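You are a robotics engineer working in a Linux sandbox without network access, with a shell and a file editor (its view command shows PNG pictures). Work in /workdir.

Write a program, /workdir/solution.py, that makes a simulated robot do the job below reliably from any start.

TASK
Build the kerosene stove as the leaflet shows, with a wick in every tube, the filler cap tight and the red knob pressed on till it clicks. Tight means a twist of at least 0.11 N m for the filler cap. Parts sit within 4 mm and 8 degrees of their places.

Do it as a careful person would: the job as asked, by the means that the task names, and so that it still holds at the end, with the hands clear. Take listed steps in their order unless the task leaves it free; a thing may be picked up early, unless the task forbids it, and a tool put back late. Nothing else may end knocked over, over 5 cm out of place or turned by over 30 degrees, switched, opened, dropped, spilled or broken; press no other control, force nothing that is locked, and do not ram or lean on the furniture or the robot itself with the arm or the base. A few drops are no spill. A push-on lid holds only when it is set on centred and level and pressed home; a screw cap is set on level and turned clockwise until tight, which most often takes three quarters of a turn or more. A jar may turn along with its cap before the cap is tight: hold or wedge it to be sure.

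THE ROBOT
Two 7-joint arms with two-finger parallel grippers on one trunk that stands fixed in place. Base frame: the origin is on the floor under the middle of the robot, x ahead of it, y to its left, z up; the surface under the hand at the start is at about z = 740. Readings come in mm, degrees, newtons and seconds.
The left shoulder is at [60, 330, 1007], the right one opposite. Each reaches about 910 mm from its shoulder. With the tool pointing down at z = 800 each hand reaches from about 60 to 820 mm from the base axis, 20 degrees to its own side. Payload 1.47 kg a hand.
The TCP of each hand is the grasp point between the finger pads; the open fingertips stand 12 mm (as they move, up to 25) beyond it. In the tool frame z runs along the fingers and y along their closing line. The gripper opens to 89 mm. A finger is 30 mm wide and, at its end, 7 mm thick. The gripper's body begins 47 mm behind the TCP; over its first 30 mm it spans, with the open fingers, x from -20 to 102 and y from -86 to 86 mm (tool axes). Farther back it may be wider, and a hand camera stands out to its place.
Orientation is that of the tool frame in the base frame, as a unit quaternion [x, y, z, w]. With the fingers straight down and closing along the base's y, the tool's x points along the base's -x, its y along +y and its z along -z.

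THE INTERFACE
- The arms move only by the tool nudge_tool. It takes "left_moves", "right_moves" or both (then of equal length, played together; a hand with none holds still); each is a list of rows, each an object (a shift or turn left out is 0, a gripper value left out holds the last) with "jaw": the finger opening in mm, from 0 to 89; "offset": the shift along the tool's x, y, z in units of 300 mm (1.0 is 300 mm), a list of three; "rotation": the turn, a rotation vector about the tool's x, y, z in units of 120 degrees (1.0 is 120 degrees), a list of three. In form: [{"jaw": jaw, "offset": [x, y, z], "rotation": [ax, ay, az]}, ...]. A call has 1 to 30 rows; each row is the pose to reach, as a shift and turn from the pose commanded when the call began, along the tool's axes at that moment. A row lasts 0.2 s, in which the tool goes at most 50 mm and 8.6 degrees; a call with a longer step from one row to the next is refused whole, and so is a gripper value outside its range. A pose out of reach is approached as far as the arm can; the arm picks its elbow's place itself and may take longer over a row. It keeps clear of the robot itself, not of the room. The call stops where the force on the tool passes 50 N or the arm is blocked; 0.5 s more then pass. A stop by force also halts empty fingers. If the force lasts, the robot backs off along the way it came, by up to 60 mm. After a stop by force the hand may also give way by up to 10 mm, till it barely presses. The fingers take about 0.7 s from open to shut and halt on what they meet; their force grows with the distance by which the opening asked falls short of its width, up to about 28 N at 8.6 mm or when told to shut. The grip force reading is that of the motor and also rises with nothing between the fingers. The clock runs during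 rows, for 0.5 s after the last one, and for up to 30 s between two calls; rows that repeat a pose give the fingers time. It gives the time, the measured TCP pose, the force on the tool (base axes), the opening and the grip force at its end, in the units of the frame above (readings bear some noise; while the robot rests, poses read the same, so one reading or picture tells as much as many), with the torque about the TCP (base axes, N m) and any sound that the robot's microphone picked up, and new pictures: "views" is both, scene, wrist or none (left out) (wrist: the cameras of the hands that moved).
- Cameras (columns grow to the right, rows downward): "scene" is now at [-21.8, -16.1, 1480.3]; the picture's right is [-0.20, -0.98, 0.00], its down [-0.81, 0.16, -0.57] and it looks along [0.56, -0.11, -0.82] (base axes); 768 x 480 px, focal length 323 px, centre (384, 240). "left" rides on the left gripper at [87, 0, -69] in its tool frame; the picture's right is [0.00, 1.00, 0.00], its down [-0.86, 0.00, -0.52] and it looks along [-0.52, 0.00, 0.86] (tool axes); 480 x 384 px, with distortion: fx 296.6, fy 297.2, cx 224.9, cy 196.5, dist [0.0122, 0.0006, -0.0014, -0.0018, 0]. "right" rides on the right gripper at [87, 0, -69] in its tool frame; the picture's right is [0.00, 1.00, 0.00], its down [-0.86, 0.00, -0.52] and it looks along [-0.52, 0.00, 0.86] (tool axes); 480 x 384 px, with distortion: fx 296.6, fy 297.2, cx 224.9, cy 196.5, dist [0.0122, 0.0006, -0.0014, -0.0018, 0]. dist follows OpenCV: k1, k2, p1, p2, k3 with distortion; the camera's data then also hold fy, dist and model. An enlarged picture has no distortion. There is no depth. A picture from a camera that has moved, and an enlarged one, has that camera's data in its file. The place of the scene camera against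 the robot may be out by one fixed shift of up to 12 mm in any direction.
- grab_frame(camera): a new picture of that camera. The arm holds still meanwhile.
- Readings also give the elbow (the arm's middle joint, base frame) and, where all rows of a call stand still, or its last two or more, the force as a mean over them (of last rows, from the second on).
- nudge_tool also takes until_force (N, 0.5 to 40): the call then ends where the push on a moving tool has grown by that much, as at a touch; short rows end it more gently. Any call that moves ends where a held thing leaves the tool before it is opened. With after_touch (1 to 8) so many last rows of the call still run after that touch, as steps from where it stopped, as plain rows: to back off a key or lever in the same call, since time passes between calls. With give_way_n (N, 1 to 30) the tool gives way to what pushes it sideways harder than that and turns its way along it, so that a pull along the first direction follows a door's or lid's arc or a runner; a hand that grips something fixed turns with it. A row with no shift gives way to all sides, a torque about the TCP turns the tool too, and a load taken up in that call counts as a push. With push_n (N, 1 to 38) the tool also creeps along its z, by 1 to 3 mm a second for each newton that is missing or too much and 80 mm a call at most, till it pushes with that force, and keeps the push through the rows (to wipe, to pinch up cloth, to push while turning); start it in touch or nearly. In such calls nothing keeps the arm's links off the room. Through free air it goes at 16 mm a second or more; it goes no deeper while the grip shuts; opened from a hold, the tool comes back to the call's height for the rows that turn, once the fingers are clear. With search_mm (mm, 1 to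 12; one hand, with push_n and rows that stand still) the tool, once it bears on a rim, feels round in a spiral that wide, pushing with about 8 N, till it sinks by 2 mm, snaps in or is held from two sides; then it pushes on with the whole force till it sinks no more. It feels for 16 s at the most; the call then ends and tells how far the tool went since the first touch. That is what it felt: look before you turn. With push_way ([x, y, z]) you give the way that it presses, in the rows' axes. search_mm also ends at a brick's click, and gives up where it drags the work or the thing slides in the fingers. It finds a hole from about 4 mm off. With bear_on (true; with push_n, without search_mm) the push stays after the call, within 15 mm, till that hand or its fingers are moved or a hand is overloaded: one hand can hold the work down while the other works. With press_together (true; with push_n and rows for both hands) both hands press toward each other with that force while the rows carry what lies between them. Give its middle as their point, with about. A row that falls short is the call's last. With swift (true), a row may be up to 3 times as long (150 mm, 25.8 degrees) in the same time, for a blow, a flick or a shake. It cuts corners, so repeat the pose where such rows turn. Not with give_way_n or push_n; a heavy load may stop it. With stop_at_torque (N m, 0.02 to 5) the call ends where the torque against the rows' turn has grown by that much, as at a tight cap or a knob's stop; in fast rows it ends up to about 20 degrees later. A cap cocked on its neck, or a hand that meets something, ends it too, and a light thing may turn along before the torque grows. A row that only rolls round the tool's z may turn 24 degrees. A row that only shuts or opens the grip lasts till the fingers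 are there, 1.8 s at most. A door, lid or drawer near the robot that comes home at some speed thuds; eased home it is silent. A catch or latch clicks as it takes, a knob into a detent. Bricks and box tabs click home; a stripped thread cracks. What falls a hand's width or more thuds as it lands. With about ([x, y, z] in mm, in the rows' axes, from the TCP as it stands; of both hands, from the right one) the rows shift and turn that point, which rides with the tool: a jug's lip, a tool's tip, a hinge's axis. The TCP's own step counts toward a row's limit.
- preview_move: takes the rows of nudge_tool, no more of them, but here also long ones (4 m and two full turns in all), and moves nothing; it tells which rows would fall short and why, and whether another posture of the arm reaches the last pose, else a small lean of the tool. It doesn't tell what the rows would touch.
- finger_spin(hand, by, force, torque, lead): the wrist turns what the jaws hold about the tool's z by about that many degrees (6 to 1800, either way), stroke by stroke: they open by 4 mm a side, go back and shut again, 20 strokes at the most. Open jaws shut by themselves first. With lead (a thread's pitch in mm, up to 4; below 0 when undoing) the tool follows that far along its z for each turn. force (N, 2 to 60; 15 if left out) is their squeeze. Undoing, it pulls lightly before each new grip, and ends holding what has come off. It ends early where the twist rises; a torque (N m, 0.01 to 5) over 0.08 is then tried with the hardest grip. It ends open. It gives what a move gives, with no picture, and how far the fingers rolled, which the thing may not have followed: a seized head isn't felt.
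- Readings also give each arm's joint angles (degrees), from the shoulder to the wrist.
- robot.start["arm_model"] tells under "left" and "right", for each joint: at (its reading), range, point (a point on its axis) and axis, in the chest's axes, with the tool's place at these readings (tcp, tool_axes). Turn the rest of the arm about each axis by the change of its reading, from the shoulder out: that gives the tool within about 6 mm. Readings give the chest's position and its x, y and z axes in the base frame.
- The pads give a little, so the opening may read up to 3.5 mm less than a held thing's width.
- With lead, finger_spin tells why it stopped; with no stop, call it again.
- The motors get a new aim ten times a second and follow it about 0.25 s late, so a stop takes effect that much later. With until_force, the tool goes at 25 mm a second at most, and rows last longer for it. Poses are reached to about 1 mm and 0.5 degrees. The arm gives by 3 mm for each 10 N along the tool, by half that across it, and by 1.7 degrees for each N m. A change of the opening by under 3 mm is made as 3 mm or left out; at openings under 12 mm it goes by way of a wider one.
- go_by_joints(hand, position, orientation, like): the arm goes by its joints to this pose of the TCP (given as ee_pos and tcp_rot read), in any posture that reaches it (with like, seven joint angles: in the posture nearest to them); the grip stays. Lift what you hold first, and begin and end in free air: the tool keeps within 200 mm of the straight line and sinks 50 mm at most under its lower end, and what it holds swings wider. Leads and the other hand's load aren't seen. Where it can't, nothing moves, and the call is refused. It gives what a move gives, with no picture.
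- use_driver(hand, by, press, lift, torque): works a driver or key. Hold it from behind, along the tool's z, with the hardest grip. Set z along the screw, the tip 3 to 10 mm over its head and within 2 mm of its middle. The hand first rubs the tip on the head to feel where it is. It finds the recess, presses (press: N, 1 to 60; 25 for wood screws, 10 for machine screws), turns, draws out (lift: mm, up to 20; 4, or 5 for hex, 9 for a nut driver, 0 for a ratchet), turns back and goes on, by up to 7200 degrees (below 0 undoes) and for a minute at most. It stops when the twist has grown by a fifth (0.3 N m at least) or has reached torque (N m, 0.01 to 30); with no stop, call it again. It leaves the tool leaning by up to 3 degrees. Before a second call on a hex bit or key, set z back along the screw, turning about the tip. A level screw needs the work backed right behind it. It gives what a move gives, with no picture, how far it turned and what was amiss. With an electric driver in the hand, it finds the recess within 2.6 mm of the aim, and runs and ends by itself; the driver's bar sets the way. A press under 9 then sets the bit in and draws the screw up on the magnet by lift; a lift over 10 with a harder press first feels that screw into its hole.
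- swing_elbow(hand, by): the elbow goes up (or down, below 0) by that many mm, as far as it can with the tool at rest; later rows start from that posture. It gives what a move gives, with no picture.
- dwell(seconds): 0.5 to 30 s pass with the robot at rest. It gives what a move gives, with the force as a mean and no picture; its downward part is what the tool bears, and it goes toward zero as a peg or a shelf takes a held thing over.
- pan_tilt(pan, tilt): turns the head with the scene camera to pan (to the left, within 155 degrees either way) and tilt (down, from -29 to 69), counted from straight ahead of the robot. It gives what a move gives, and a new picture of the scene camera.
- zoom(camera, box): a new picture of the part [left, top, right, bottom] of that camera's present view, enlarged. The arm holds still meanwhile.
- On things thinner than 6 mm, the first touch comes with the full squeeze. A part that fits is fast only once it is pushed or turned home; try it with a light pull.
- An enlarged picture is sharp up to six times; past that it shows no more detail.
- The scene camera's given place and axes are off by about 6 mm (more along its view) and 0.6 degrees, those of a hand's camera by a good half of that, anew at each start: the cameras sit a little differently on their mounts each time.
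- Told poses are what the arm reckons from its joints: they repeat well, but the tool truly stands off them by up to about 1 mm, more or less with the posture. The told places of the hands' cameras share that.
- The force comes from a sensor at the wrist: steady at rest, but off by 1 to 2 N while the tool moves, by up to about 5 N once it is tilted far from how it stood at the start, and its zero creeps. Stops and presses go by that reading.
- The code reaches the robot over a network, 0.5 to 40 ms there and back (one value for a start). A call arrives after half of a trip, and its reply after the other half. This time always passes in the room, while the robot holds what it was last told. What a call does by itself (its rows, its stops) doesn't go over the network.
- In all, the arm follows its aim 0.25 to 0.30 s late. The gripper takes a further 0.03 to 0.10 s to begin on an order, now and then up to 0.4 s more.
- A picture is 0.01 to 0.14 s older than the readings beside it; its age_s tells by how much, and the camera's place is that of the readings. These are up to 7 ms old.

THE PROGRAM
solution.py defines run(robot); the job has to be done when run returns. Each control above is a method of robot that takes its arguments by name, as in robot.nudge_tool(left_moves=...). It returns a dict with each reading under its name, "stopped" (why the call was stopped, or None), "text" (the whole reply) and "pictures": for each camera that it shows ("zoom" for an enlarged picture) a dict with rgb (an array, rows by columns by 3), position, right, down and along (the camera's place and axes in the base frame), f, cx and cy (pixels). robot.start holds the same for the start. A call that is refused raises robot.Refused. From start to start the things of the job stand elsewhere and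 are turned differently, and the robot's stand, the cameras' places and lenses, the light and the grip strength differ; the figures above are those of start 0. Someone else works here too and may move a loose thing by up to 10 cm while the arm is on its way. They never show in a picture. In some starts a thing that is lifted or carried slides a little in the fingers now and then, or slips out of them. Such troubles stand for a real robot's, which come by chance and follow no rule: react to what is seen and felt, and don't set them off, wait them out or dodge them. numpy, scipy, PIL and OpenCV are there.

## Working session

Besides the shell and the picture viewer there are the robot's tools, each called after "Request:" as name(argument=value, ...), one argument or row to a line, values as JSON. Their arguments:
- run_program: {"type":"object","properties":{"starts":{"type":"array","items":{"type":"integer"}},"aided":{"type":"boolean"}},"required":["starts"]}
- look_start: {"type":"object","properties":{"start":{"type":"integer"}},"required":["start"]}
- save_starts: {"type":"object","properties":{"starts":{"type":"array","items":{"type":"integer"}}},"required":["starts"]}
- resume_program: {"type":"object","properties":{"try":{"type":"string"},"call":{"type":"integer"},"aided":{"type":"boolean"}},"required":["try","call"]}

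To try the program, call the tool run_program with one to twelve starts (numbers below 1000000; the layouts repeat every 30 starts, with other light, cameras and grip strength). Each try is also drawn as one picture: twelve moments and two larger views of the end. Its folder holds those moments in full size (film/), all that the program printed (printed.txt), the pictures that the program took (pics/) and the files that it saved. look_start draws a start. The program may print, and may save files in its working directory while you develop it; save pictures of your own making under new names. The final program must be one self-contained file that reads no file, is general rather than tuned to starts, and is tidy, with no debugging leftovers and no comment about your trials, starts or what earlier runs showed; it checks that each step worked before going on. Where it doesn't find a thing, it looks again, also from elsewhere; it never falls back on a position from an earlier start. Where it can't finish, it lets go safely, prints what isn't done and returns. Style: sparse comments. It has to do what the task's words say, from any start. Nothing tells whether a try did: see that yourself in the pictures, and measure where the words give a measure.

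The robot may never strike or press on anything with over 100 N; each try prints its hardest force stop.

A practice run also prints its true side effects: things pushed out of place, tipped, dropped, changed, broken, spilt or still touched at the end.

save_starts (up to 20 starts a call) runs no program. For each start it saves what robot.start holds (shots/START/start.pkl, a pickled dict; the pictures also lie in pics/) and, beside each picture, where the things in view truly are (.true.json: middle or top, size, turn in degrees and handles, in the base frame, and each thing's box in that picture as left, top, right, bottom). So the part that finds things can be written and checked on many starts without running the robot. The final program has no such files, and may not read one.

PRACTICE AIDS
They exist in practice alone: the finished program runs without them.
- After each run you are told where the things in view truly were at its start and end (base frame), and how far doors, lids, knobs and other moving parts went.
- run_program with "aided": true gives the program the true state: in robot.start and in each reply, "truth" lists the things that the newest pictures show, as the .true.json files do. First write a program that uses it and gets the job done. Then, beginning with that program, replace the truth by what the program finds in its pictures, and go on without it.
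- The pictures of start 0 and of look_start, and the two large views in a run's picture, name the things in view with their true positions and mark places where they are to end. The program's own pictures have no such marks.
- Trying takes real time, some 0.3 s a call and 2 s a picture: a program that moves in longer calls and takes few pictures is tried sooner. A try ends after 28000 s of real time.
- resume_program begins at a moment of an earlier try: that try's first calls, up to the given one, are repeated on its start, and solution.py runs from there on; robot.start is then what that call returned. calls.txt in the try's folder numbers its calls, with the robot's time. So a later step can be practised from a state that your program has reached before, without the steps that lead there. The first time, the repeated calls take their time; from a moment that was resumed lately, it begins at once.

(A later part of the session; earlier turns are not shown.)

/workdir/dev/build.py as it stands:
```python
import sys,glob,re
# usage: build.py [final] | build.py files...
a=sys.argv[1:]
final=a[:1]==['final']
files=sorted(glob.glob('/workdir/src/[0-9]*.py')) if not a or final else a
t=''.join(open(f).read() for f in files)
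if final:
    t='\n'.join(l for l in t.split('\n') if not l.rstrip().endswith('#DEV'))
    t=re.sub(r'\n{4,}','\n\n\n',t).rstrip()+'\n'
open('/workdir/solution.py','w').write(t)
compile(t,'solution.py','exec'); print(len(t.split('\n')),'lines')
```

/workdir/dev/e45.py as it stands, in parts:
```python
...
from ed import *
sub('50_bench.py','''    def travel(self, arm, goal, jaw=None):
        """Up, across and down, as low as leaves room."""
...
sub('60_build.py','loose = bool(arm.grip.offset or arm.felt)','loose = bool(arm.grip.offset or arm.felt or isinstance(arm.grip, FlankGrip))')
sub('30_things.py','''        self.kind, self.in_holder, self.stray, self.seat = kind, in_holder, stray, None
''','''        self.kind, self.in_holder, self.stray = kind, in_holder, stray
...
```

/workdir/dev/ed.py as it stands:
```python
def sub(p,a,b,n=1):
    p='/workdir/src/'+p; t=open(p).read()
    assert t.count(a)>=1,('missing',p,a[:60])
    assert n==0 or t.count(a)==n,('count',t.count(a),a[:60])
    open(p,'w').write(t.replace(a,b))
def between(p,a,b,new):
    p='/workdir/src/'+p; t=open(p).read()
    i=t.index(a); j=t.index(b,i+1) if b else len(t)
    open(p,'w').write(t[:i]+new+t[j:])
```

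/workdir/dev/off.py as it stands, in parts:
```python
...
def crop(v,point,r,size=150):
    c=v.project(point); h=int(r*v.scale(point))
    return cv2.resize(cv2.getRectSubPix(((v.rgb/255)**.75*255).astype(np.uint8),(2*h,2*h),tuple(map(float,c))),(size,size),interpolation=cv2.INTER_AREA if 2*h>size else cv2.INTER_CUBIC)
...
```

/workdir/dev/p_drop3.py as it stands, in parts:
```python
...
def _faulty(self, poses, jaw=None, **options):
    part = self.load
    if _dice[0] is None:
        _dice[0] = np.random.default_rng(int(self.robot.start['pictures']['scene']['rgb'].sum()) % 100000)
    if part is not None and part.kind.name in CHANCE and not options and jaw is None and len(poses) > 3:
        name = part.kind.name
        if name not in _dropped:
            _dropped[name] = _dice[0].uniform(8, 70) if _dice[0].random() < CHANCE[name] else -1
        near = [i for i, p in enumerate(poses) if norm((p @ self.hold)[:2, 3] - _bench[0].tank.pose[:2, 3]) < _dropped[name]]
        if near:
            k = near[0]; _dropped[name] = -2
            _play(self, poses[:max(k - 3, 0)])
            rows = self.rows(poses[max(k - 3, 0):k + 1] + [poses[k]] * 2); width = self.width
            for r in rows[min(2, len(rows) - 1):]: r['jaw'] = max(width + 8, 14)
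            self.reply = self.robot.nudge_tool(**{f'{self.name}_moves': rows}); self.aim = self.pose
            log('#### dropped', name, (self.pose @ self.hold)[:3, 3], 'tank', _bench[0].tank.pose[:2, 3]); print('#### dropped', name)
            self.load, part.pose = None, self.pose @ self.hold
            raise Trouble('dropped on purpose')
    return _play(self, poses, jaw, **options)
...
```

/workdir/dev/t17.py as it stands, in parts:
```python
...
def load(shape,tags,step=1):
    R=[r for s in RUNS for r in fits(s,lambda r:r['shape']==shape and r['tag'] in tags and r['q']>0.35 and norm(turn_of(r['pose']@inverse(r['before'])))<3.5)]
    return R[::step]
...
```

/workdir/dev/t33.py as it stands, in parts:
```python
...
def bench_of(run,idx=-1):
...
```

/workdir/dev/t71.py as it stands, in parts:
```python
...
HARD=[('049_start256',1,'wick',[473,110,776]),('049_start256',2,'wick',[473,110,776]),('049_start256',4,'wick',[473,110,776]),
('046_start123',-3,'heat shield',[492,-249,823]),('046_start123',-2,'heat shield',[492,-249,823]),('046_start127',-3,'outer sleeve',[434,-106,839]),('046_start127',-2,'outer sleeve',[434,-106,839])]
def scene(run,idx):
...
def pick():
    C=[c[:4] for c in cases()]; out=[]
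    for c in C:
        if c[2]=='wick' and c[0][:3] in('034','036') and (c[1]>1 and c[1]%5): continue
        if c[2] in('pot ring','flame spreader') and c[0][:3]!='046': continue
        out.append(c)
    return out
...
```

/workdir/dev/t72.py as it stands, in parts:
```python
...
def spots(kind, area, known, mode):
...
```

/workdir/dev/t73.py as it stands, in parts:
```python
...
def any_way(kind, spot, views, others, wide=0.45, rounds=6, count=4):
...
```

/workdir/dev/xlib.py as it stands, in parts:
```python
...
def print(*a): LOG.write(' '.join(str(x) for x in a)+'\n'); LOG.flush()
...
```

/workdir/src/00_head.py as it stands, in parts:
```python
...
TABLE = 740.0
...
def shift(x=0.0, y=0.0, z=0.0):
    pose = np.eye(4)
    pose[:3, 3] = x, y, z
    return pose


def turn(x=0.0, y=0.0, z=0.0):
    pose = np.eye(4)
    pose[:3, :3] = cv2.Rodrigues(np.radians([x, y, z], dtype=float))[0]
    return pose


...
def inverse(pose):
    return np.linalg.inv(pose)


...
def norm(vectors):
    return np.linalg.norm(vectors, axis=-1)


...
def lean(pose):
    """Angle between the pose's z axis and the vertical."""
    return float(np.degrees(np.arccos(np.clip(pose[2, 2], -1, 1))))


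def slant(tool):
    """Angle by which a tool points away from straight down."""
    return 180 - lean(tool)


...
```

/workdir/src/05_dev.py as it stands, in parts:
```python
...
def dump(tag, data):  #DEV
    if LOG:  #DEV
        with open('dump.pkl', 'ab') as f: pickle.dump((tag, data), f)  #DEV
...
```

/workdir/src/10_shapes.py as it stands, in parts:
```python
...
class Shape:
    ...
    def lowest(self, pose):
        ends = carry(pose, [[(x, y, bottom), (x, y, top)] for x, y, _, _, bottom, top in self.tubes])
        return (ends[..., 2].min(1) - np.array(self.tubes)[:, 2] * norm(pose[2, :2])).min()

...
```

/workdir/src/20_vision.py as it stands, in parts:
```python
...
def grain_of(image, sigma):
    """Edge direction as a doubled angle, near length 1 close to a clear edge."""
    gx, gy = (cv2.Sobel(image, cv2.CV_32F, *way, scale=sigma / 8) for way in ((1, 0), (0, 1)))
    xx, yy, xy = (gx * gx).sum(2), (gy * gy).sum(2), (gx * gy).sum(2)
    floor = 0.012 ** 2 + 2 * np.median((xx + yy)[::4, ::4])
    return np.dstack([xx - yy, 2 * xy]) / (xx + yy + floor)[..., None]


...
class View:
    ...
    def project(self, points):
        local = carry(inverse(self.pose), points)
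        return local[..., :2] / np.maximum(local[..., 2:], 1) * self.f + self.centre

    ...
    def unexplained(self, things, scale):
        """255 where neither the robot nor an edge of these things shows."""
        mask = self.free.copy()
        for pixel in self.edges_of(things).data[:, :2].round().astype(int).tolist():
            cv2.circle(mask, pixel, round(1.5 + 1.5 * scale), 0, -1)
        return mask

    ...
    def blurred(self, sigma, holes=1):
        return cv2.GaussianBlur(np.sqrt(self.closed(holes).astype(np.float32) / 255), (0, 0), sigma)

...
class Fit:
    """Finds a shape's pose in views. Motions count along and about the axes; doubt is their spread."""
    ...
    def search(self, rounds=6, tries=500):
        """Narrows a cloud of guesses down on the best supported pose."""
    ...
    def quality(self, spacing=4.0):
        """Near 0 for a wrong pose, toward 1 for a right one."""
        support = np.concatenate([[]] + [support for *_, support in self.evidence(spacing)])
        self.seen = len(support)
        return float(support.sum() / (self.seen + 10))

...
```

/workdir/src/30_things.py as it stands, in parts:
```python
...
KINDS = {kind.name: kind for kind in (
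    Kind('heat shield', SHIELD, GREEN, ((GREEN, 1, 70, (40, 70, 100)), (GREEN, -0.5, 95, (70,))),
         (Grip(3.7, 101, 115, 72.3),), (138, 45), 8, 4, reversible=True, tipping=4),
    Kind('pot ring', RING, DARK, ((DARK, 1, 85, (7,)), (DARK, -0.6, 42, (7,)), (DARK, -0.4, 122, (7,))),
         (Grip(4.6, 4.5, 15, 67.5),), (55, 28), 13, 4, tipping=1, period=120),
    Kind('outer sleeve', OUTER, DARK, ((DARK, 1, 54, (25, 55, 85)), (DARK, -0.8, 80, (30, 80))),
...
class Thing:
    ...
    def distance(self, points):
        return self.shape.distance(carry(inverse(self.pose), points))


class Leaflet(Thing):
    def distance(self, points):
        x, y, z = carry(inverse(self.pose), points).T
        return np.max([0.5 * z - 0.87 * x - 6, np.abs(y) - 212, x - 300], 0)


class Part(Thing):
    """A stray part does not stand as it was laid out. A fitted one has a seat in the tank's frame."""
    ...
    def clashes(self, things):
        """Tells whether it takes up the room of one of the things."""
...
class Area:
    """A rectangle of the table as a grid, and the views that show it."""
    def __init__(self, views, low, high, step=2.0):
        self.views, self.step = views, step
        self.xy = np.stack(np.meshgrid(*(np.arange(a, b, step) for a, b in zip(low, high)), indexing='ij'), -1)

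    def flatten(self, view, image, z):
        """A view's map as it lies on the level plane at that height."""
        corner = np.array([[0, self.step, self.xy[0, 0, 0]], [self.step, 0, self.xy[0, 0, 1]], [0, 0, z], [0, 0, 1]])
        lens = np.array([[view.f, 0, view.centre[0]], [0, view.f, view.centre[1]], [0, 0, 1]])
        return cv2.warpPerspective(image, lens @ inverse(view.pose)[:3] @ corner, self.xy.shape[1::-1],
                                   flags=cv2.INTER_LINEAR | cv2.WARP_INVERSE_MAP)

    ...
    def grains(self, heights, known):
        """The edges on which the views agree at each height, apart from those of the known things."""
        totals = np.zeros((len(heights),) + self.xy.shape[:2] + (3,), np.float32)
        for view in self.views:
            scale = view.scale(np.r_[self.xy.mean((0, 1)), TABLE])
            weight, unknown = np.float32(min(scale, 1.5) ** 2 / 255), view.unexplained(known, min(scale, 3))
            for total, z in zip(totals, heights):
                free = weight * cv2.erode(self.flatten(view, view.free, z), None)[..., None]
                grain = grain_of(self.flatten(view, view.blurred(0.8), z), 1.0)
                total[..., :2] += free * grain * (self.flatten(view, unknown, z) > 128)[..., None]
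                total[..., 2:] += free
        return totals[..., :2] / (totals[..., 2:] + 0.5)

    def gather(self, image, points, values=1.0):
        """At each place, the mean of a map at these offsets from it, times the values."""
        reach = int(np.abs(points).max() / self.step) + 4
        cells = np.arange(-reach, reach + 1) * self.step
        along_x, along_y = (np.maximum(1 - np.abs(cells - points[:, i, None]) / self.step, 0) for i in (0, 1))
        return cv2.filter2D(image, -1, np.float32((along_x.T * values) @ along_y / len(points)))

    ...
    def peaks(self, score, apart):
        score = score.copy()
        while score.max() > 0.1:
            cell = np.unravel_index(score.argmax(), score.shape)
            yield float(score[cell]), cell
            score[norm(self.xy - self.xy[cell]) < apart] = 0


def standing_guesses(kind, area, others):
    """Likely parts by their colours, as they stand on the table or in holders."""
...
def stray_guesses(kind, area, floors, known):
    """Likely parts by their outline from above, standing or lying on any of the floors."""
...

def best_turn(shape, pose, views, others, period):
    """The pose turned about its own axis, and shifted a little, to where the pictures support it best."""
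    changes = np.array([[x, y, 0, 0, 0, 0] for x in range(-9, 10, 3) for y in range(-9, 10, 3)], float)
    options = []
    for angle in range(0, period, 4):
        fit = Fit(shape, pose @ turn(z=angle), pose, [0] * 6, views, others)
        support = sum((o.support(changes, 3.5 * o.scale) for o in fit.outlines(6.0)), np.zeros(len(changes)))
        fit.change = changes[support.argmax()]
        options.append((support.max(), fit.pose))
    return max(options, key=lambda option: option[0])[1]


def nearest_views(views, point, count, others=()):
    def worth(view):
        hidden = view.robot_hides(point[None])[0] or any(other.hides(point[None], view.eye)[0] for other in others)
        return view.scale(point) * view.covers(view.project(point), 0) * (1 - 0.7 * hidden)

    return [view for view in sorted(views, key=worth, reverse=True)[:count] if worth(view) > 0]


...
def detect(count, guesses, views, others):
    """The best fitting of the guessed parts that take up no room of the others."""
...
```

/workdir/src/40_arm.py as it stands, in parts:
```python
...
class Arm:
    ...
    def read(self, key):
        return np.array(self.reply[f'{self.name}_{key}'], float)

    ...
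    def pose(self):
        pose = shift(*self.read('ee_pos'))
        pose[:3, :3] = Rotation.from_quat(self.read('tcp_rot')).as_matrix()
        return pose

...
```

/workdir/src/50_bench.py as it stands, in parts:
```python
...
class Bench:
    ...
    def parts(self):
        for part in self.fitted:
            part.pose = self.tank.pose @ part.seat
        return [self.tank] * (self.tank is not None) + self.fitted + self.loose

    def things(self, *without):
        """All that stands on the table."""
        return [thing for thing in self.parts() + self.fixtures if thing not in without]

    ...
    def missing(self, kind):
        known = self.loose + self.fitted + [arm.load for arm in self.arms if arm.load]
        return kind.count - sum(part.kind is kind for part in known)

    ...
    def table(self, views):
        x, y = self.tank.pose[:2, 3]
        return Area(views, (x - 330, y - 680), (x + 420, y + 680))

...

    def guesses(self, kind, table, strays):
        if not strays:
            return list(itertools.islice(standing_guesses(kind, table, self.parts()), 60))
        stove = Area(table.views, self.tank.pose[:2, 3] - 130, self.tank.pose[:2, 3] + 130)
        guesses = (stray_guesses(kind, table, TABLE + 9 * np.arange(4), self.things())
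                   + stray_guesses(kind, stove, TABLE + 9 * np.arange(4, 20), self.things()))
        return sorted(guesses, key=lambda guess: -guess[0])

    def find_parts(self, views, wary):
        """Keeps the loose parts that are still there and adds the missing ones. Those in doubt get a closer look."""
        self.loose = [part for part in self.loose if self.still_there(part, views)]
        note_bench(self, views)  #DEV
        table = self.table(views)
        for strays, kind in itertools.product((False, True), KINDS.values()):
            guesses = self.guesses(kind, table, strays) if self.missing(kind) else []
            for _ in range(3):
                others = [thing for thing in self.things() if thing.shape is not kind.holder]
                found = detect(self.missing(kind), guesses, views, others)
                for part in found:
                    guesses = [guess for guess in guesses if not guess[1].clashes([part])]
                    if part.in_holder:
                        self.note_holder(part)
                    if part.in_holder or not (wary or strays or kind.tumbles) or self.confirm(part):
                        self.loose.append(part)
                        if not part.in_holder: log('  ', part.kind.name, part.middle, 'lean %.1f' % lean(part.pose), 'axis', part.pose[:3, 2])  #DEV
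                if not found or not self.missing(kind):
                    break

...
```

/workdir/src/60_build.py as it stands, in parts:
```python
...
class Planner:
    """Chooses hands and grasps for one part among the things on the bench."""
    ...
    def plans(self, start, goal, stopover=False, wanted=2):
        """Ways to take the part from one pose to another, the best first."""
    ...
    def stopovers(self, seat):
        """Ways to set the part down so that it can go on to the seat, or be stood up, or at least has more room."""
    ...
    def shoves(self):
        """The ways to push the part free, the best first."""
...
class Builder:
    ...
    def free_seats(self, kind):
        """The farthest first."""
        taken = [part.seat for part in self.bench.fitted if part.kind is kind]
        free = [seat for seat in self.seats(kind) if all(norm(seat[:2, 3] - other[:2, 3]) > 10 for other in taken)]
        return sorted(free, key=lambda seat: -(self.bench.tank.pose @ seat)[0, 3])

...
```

View /workdir/view/a.jpg

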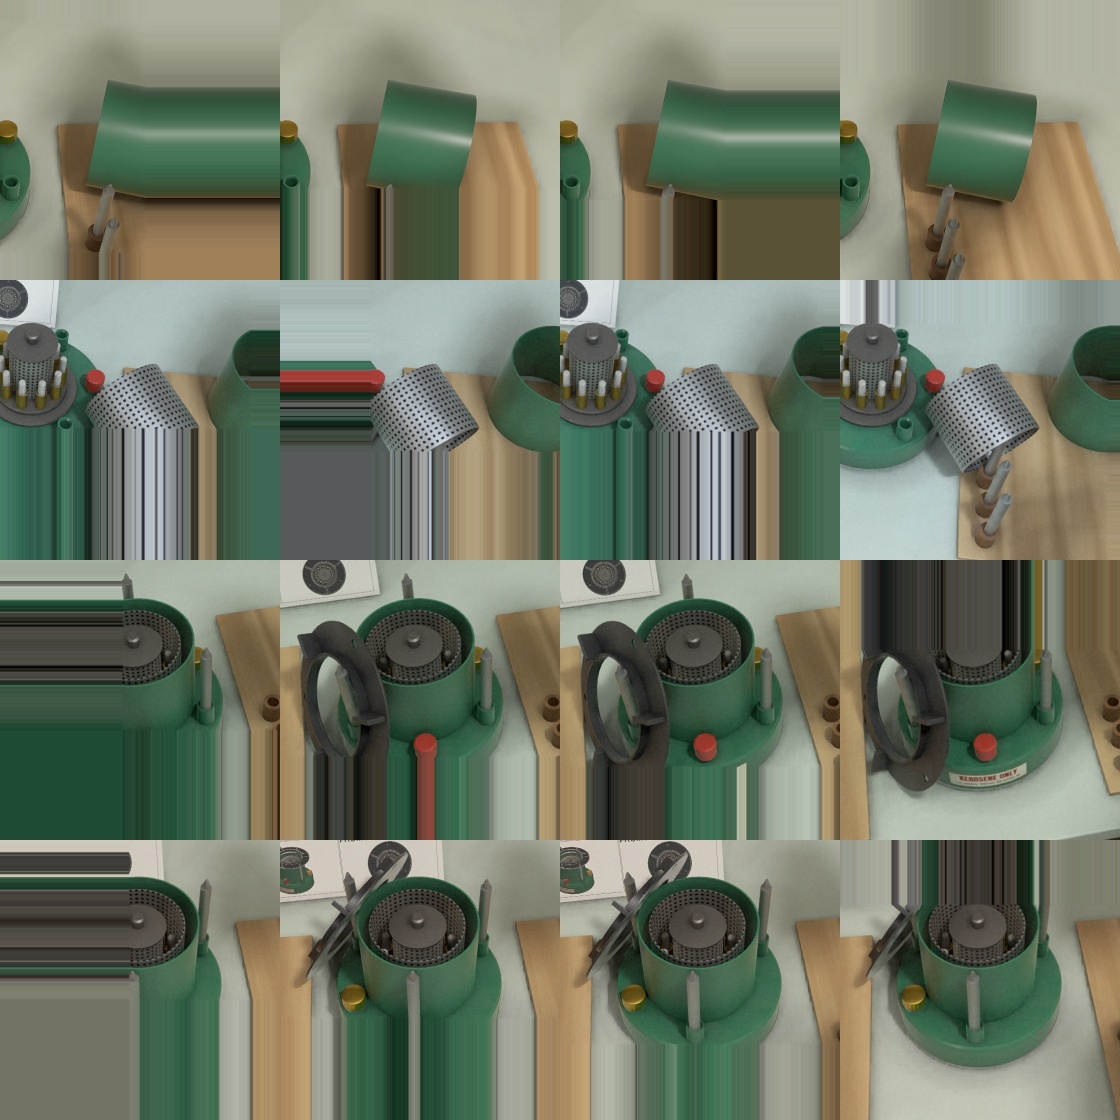

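```bash
cd /workdir; cat > dev/t74.py <<'E'
exec(open('/workdir/dev/t73.py').read().split("\nif __name__")[0])
half=int(sys.argv[1])
for run,idx,name,p in [c for c in pick() if c[2] not in('red knob','filler cap')][half::2]:
    b,vs=scene(run,idx); kind=KINDS[name]; x,y=b.tank.pose[:2,3]; r=[]
    area=Area(vs,(x-330,y-680),(x+420,y+680),5); t=time.time()
    S=spots(kind,area,b.things(),0)[:6]
    R=[]
    for l,s in S:
        out,views=any_way(kind,s,vs,b.things())
        out=[o for o in out if not o[1].clashes(b.things()) and kind.shape.lowest(o[1].pose)>TABLE-6]
        if out: q,o=out[0]; R.append(f"{'*' if norm(o.middle-p)<7 else ''}{l:.2f}/{q:.2f}")
    print(run[:3],run[9:],idx,name,' '.join(R),'%.0f'%(time.time()-t),flush=True)
E
export OMP_NUM_THREADS=1; (python3 dev/t74.py 0 > /tmp/a0 2>&1 &) ; timeout 570 python3 dev/t74.py 1 > /tmp/a1 2>&1; sleep 5; cat /tmp/a0 /tmp/a1
```

```text
031 165 4 wick 3.52/0.33 3.52/0.37 3.36/0.37 3.29/0.26 2.97/0.36 5
032 187 1 inner sleeve *3.75/0.64 *3.49/0.64 3.31/0.28 *3.00/0.64 2.98/0.20 22
033 184 1 wick *3.10/0.64 2.79/0.26 2.77/0.27 2.33/0.22 2.31/0.29 2.21/0.25 17
034 165 15 wick 2.37/0.25 2.28/0.27 2.26/0.14 2.26/0.28 2.22/0.34 15
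034 170 1 wick *2.88/0.62 *2.60/0.60 *2.55/0.59 2.48/0.41 2.48/0.37 2.45/0.39 13
036 165 1 wick 3.62/0.01 3.62/0.24 3.60/0.10 3.05/0.35 3.04/0.25 5
036 165 15 wick 3.59/0.14 *3.58/0.65 3.56/0.09 3.55/0.22 3.41/0.18 3.24/0.36 9
036 170 5 wick 3.09/0.38 3.04/0.36 *2.82/0.56 2.72/0.31 2.66/0.33 9
038 204 1 wick *3.08/0.65 *2.73/0.65 2.64/0.35 2.37/0.28 2.35/0.24 2.34/0.19 16
041 217 1 inner sleeve *4.04/0.64 3.87/0.53 *3.74/0.64 3.54/0.26 3.15/0.17 20
042 219 1 wick *3.05/0.62 2.99/0.41 2.91/0.56 2.71/0.35 2.70/0.37 *2.69/0.61 12
042 225 1 heat shield *2.59/0.79 *2.35/0.79 *2.33/0.83 *2.33/0.79 *2.33/0.79 24
045 239 1 wick *3.31/0.58 *2.87/0.58 2.80/0.29 2.67/0.28 2.32/0.32 2.29/0.24 15
046 120 1 pot ring *2.70/0.74 2.17/0.52 1.95/0.36 15
046 123 2 inner sleeve *3.96/0.66 *3.68/0.66 3.45/0.22 3.18/0.24 *3.15/0.66 *2.87/0.66 17
046 124 2 wick *2.82/0.71 *2.61/0.71 2.56/0.19 2.50/0.38 2.40/0.33 2.31/0.32 13
046 124 4 flame spreader 2.97/0.32 2.93/0.24 2.32/0.23 13
046 125 1 inner sleeve *3.64/0.65 *3.39/0.64 3.12/0.32 2.61/0.12 2.51/0.20 2.07/0.35 16
046 127 1 wick 2.87/0.27 2.86/0.26 *2.84/0.68 2.82/0.18 2.78/0.25 2.76/0.22 8
031 178 1 heat shield *2.62/0.82 *2.43/0.82 *2.34/0.82 2.33/0.40 2.24/0.73 21
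032 188 1 wick *3.40/0.55 2.79/0.25 2.78/0.33 2.76/0.34 2.72/0.40 2.71/0.37 13
034 165 1 wick 3.63/0.20 3.63/0.13 3.60/0.12 3.04/0.24 3.04/0.26 5
034 165 25 wick *2.74/0.63 *2.45/0.61 2.44/0.21 2.39/0.47 2.26/0.33 2.22/0.46 15
034 170 5 wick *2.89/0.57 *2.60/0.58 2.53/0.26 2.46/0.41 2.44/0.40 *2.39/0.46 13
036 165 5 wick 3.62/0.22 3.62/0.13 3.60/0.22 3.05/0.27 3.04/0.24 5
036 170 1 wick *2.61/0.68 *2.51/0.68 2.43/0.35 2.43/0.40 2.38/0.29 2.35/0.25 14
036 170 10 wick 3.09/0.22 3.08/0.39 3.02/0.35 *2.82/0.54 2.70/0.30 2.70/0.38 9
041 202 1 inner sleeve *3.82/0.69 *3.42/0.69 3.27/0.21 3.13/0.16 *3.11/0.69 2.42/0.21 25
041 219 4 heat shield *2.59/0.80 *2.59/0.80 *2.50/0.79 *2.42/0.80 2.30/0.56 23
042 219 3 heat shield *2.56/0.81 *2.52/0.82 2.49/0.52 *2.35/0.81 2.31/0.55 23
044 239 2 leg 2.38/0.39 2.33/0.20 2.31/0.30 2.23/0.38 2.17/0.56 2.15/0.24 19
045 239 2 wick *2.61/0.69 2.29/0.22 2.20/0.42 2.16/0.32 2.01/0.42 12
046 123 1 wick *2.77/0.70 2.54/0.27 2.38/0.45 2.38/0.00 *2.35/0.70 2.33/0.26 12
046 123 3 flame spreader 2.99/0.29 2.85/0.21 *2.84/0.70 2.68/0.35 *2.64/0.71 2.55/0.51 13
046 124 3 inner sleeve *3.91/0.71 3.88/0.25 3.73/0.39 3.46/0.38 3.42/0.24 3.36/0.69 14
046 124 5 pot ring 1.94/0.39 1.79/0.45 18
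046 126 1 inner sleeve *3.90/0.60 3.73/0.22 3.50/0.17 *3.42/0.60 3.01/0.23 2.54/0.45 16
```

```bash
cd /workdir; cat > dev/t75.py <<'E'
exec(open('/workdir/dev/t73.py').read().split("\nif __name__")[0])
ims=[]
for run,idx,name,p in [c for c in pick() if c[:2] in (('034_start165',1),('034_start165',15),('036_start170',10),('044_start239',2),('046_start124',4),('046_start127',1))]:
    b,vs=scene(run,idx); kind=KINDS[name]; x,y=b.tank.pose[:2,3]; r=[]
    area=Area(vs,(x-330,y-680),(x+420,y+680),5); t=time.time()
    S=spots(kind,area,b.things(),0)
    k=next((i for i,(l,q) in enumerate(S) if norm(q[:2]-p[:2])<1.3*kind.span),None)
    print(run,idx,name,k,np.round(p),[tuple(int(x) for x in q) for l,q in S[:6]])
    pts=[q for l,q in S[:6]]+[np.array(p)]
    ims.append(np.hstack([crop(nearest_views(vs[:6],q,1)[0],q,50,150) if nearest_views(vs[:6],q,1) else np.zeros((150,150,3),np.uint8) for q in pts]))
cv2.imwrite('view/a.jpg',np.vstack(ims)[...,::-1])
E
python3 dev/t75.py
```

```text
034_start165 1 wick 13 [264. 435. 754.] [(320, -250, 867), (355, -275, 808), (390, -300, 749), (290, -230, 915), (350, -320, 784), (310, -290, 855)]
034_start165 15 wick 2 [282. 395. 754.] [(205, 364, 855), (205, 314, 891), (295, 394, 749), (245, 374, 772), (215, 414, 808), (225, 464, 749)]
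036_start170 10 wick 3 [241. 367. 754.] [(239, -244, 749), (209, -219, 832), (179, -199, 891), (244, 365, 749), (224, 330, 820), (204, -254, 760)]
044_start239 2 leg 0 [ 459. -140.  808.] [(446, -219, 800), (681, -9, 775), (581, -9, 874), (341, -199, 751), (186, -204, 948), (611, -94, 825)]
046_start124 4 flame spreader None [ 563. -238.  761.] [(473, -56, 916), (548, -61, 829), (658, -76, 756), (593, -71, 814), (398, -286, 843), (313, -251, 756)]
046_start127 1 wick 2 [374. 257. 775.] [(304, -240, 832), (339, -270, 760), (379, 259, 760), (484, -120, 915), (274, -215, 891), (584, -145, 808)]
```

View /workdir/view/a.jpg

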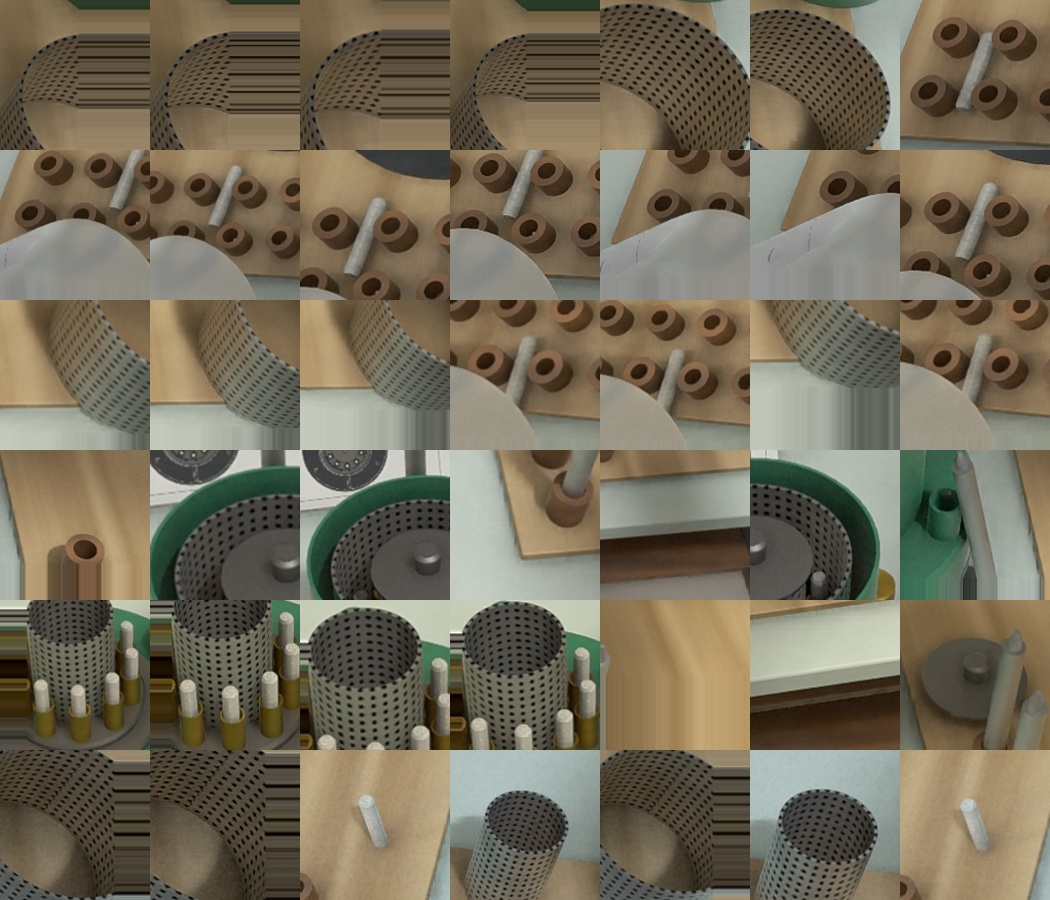

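```bash
cd /workdir; cp -r src src_bak_1620; cat > /tmp/e.py <<'E'
import sys; sys.path.insert(0,'/workdir/dev')
from ed import *
sub('30_things.py','''        self.xy = np.stack(np.meshgrid(*(np.arange(a, b, step) for a, b in zip(low, high)), indexing='ij'), -1)
''','''        self.xy = np.stack(np.meshgrid(*(np.arange(a, b, step) for a, b in zip(low, high)), indexing='ij'), -1)
        self.middle = np.r_[self.xy.mean((0, 1)), TABLE]
''')
sub('30_things.py','''            scale = view.scale(np.r_[self.xy.mean((0, 1)), TABLE])
''','''            scale = view.scale(self.middle)
''')
sub('30_things.py','''    def gather(self, image, points, values=1.0):''','''    def clutter(self, heights, known, size):
        """At each height, how many new edges that no known thing accounts for show within that distance."""
        totals = np.zeros((len(heights),) + self.xy.shape[:2] + (2,), np.float32)
        for view in self.views:
            scale, free = view.scale(self.middle), view.free.copy()
            for perforated in (thing for thing in known if thing.shape.holes):
                cv2.fillConvexPoly(free, cv2.convexHull(np.int32(view.project(perforated.cloud))), 0)
            edges = norm(grain_of(view.blurred(0.8), 1.0)) * (view.unexplained(known, min(scale, 3)) & free > 0)
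            density = np.sqrt(cv2.GaussianBlur(edges, (0, 0), size * min(scale, 3)))
            image = np.dstack([density * view.free, view.free]) * np.float32(min(scale, 1.5) / 255)
            for total, z in zip(totals, heights):
                total += self.flatten(view, image, z)
        novelty = [cv2.GaussianBlur(self.novelty(z), (0, 0), 0.6 * size / self.step) for z in heights]
        return totals[..., 0] / (totals[..., 1] + 0.5) * novelty

    def gather(self, image, points, values=1.0):''')
sub('30_things.py','''def best_turn(shape, pose, views, others, period):''','''def leaning_guesses(kind, area, floors, known):
    """Likely parts at any lean, fitted from many sides where the views show something unknown."""
    heights = np.arange(floors[0] + min(kind.radius, kind.height / 2), floors[-1] + kind.span, 4 + 0.3 * kind.span)
    clutter, guesses = area.clutter(heights, known, kind.span / 2), []
    turns = [turn(z=angle) @ turn(y=tip) for tip, step in ((0, 360), (30, 60), (60, 36), (90, 30))
             for angle in range(0, 180 if tip == 90 else 360, step)]
    for _, cell in itertools.islice(area.peaks(4 * clutter.max(0), kind.span), 7):
        spot = np.r_[area.xy[cell], heights[clutter[:, cell[0], cell[1]].argmax()]]
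        others = [thing for thing in known if norm(thing.pose[:2, 3] - spot[:2]) < 260]
        views = nearest_views(area.views, spot, 12, others)
        views = [view for i, view in enumerate(views) if all(norm(view.eye - v.eye) > 30 for v in views[:i])][:4]
        fits = [Fit(kind.shape, axes @ shift(z=-kind.height / 2), axes, [0.45 * kind.span] * 3 + [10, 10, 0],
                    views, others).search() for axes in shift(*spot) @ turns]
        found = [(fit.quality(), Part(kind, fit.pose, stray=True)) for fit in fits
                 if kind.shape.lowest(fit.pose) > TABLE - 8]
        guesses += sorted(found, key=lambda guess: -guess[0])[:2]
    return guesses


def best_turn(shape, pose, views, others, period):''')
sub('50_bench.py','''    def guesses(self, kind, table, strays):
        if not strays:
            return list(itertools.islice(standing_guesses(kind, table, self.parts()), 60))
        stove = Area(table.views, self.tank.pose[:2, 3] - 130, self.tank.pose[:2, 3] + 130)
        guesses = (stray_guesses(kind, table, TABLE + 9 * np.arange(4), self.things())
                   + stray_guesses(kind, stove, TABLE + 9 * np.arange(4, 20), self.things()))
''','''    def guesses(self, kind, table, search):
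        if search is standing_guesses:
            return list(itertools.islice(search(kind, table, self.parts()), 60))
        stove = Area(table.views, self.tank.pose[:2, 3] - 130, self.tank.pose[:2, 3] + 130)
        guesses = (search(kind, table, TABLE + 9 * np.arange(4), self.things())
                   + search(kind, stove, TABLE + 9 * np.arange(4, 20), self.things()))
''')
sub('50_bench.py','''        for strays, kind in itertools.product((False, True), KINDS.values()):
            guesses = self.guesses(kind, table, strays) if self.missing(kind) else []
''','''        for search, kind in itertools.product((standing_guesses, stray_guesses, leaning_guesses), KINDS.values()):
            guesses = self.guesses(kind, table, search) if self.missing(kind) else []
''')
sub('50_bench.py','not (wary or strays or kind.tumbles)','not (wary or part.stray or kind.tumbles)')
E
python3 /tmp/e.py; cat > dev/t76.py <<'E'
exec(open('/workdir/dev/t71.py').read().split("\nif __name__")[0])
half=int(sys.argv[1])
RING=[('046_start125',-2,'pot ring',[521,50,860]),('046_start126',-2,'pot ring',[530,45,860]),('046_start125',-3,'pot ring',[521,50,860]),('046_start126',-3,'pot ring',[530,45,860])]
for run,idx,name,p in (HARD+RING+[c for c in pick() if c[2] in('wick','leg','flame spreader') or c[:2]==('041_start219',2)])[half::2]:
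    b,vs=scene(run,idx); kind=KINDS[name]; t=time.time()
    G=b.guesses(kind,b.table(vs),leaning_guesses); R=[]; tol=45 if name=='pot ring' else 7
    others=[t for t in b.things() if t.shape is not kind.holder]
    for _ in range(3):
        F=detect(1,G,vs,others)
        if not F: break
        R.append('*' if norm(F[0].middle-p)<tol else 'x')
        if R[-1]=='*':
            pickle.dump(F[0].pose,open(f'/tmp/pose_{run}.pkl','wb')); break
        G=[g for g in G if not g[1].clashes(F)]
    print(run[:3],run[9:],idx,name,''.join(R),'%.0f'%(time.time()-t),flush=True)
E
export OMP_NUM_THREADS=1; (python3 dev/t76.py 0 > /tmp/a0 2>&1 &) ; timeout 570 python3 dev/t76.py 1 > /tmp/a1 2>&1; sleep 5; cat /tmp/a0 /tmp/a1
```

```text
049 256 1 wick * 14
049 256 4 wick * 22
046 123 -2 heat shield * 42
046 127 -2 outer sleeve * 47
046 126 -2 pot ring * 55
046 126 -3 pot ring * 39
032 188 1 wick * 21
034 165 1 wick * 11
034 165 25 wick * 16
034 170 5 wick * 15
036 165 5 wick xx* 19
036 170 1 wick * 14
036 170 10 wick * 13
041 219 2 red knob  33
044 239 2 leg * 24
049 256 2 wick * 19
046 123 -3 heat shield * 33
046 127 -3 outer sleeve * 30
046 125 -2 pot ring * 53
046 125 -3 pot ring * 37
031 165 4 wick xx* 10
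033 184 1 wick * 18
034 165 15 wick  14
034 170 1 wick * 14
036 165 1 wick * 11
036 165 15 wick x* 17
036 170 5 wick * 14
038 204 1 wick * 22
042 219 1 wick * 21
045 239 1 wick xxx 23
046 123 1 wick * 16
046 124 2 wick * 14
046 127 1 wick * 18
```

```bash
cd /workdir; cat > dev/t77.py <<'E'
exec(open('/workdir/dev/t33.py').read().split("\nif __name__")[0])
for run,name in (('046_start123','heat shield'),('046_start127','outer sleeve'),('046_start125','pot ring'),('046_start126','pot ring')):
    b=bench_of(run); kind=KINDS[name]; B=Builder.__new__(Builder); B.bench=b
    part=Part(kind,pickle.load(open(f'/tmp/pose_{run}.pkl','rb')),stray=True); b.loose.append(part)
    seat=b.tank.pose@B.free_seats(kind)[0]; t=time.time()
    pl=Planner(b,part); plans=pl.plans(part.pose,seat)
    print(run,name,part.middle,part.pose[:3,2],'direct',[(round(p.cost),p.arm.name,round(slant(p.pose@p.take)),round(slant(p.put))) for p in plans],'%.0f'%(time.time()-t))
    print('  takings',sorted((round(float(v[0].min()),1),k[0].name) for k,v in pl.takings.items())[:6])
    if not plans:
        p=next(pl.stopovers(seat),None); print('  stopover',p and (p.cost,slant(p.pose@p.take),slant(p.put),lean(p.put@inverse(p.take))),'%.0f'%(time.time()-t))
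        s=pl.shoves(); print('  shoves',len(s),s and (s[0][0],s[0][-1][:3,3]),'%.0f'%(time.time()-t))
E
python3 dev/t77.py
```

```text
046_start123 heat shield [378.8 180.8 809.2] [-0. -0.  1.] direct [(23, 'left', 23, 22), (23, 'left', 13, 12), (25, 'left', 22, 22), (25, 'left', 32, 31), (26, 'left', 12, 12), (26, 'left', 12, 12), (27, 'left', 22, 22), (27, 'left', 11, 12), (27, 'left', 30, 31), (27, 'left', 40, 39), (27, 'left', 23, 22), (28, 'left', 30, 31), (29, 'right', 13, 12), (29, 'right', 23, 22), (29, 'left', 32, 31), (30, 'left', 38, 39), (30, 'left', 47, 46), (30, 'right', 21, 22), (31, 'left', 38, 39), (32, 'right', 13, 12), (32, 'right', 21, 22), (32, 'right', 32, 31), (32, 'left', 45, 46), (32, 'left', 40, 39), (33, 'right', 22, 22), (33, 'left', 45, 46), (34, 'right', 30, 31), (34, 'right', 11, 12), (34, 'right', 12, 12), (35, 'left', 47, 46), (35, 'right', 40, 39), (35, 'right', 30, 31), (36, 'right', 31, 31), (36, 'right', 38, 39), (37, 'right', 47, 46), (39, 'right', 39, 39), (39, 'right', 46, 46), (39, 'right', 39, 39)] 7
  takings [(0.2, 'left'), (0.2, 'left'), (0.2, 'right'), (0.2, 'right'), (1.9, 'left'), (1.9, 'left')]
046_start127 outer sleeve [373.6 256.1 800.1] [-0. -0.  1.] direct [(9, 'left', 0, 0), (11, 'left', 0, 0), (13, 'left', 12, 12), (15, 'left', 12, 12), (16, 'left', 12, 12), (17, 'left', 22, 22), (18, 'right', 0, 0), (18, 'left', 12, 12), (19, 'left', 22, 22), (20, 'left', 22, 22), (20, 'right', 0, 0), (20, 'left', 31, 31), (22, 'left', 22, 22), (22, 'left', 31, 31)] 3
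  takings [(0.1, 'left'), (0.1, 'left'), (0.1, 'right'), (0.1, 'right'), (2.0, 'left'), (2.0, 'left')]
046_start125 pot ring [487.6  59.  843.9] [-0.4  0.8  0.4] direct [(19, 'right', 45, 22), (19, 'right', 37, 31), (19, 'right', 55, 12), (20, 'right', 29, 39), (20, 'left', 21, 46), (20, 'right', 54, 22), (20, 'left', 29, 39), (20, 'right', 27, 46), (21, 'left', 39, 31), (21, 'right', 50, 31), (21, 'right', 56, 12), (21, 'left', 22, 46), (21, 'right', 45, 22), (21, 'right', 37, 31), (21, 'right', 29, 39), (21, 'left', 42, 31), (22, 'right', 47, 39), (22, 'left', 28, 39), (22, 'right', 27, 46), (22, 'right', 54, 22), (23, 'right', 46, 46), (23, 'left', 42, 39), (23, 'right', 50, 31), (24, 'left', 39, 46), (24, 'right', 47, 39), (25, 'left', 28, 39), (25, 'right', 46, 46), (25, 'left', 37, 31), (26, 'right', 61, 12), (27, 'left', 49, 22), (28, 'left', 51, 22), (28, 'right', 61, 12), (29, 'left', 37, 31), (34, 'left', 32, 46)] 3
  takings [(3.7, 'left'), (3.7, 'left'), (3.7, 'left'), (3.7, 'right'), (3.7, 'right'), (4.9, 'left')]
046_start126 pot ring [555.7  48.4 844.4] [0.5 0.7 0.4] direct [(14, 'left', 53, 12), (15, 'left', 43, 22), (15, 'left', 56, 12), (15, 'left', 34, 31), (15, 'left', 19, 46), (15, 'left', 26, 39), (15, 'left', 46, 22), (15, 'left', 40, 31), (16, 'left', 34, 39), (16, 'left', 31, 46)] 1
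  takings [(3.3, 'left'), (3.5, 'left'), (4.5, 'left'), (4.7, 'left'), (5.9, 'left'), (6.4, 'left')]
```

```bash
cd /workdir; cat > dev/t78.py <<'E'
exec(open('/workdir/dev/t71.py').read().split("\nif __name__")[0])
for run,idx,name,p in (HARD[4],HARD[5]):
    b,vs=scene(run,idx); kind=KINDS[name]
    F=detect(1,b.guesses(kind,b.table(vs),leaning_guesses),vs,b.things()); pickle.dump(F[0].pose,open(f'/tmp/pose_{run}.pkl','wb'))
E
python3 dev/t78.py; sed -i "s/,('046_start125','pot ring'),('046_start126','pot ring'))/)/; s/for p in plans\]/for p in plans[:6]]/" dev/t77.py; python3 dev/t77.py
```

```text
046_start123 heat shield [ 492.1 -249.   820.1] [-0.3 -0.9  0. ] direct [(31, 'right', 59, 31), (31, 'right', 51, 39), (31, 'right', 44, 46), (33, 'right', 54, 39), (33, 'right', 45, 46), (34, 'right', 59, 31)] 2
  takings [(7.7, 'right'), (7.7, 'right'), (7.7, 'right'), (7.7, 'right'), (7.9, 'left'), (7.9, 'left')]
046_start127 outer sleeve [ 435.2 -107.3  838.8] [0.8 0.6 0.2] direct [(29, 'left', 33, 46), (29, 'left', 49, 31), (29, 'left', 42, 39), (30, 'left', 61, 22), (30, 'right', 33, 46), (34, 'left', 33, 46)] 2
  takings [(5.7, 'left'), (5.7, 'left'), (7.3, 'left'), (7.3, 'left'), (8.6, 'left'), (8.6, 'left')]
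```

```bash
cd /workdir; sed -e "s/^CHANCE = .*/CHANCE = {'inner sleeve': 0.1, 'flame spreader': 0.2, 'outer sleeve': 0.45, 'heat shield': 0.5, 'pot ring': 0.9, 'leg': 0.5}\nSTEPS = tuple(s for s in STEPS if s not in ('wick', 'filler cap'))/" -e "s/uniform(8, 70)/uniform(20, 130)/" dev/p_drop3.py > dev/p_drop4.py; python3 dev/build.py src/*.py dev/p_drop4.py
```

```text
2497 lines
```

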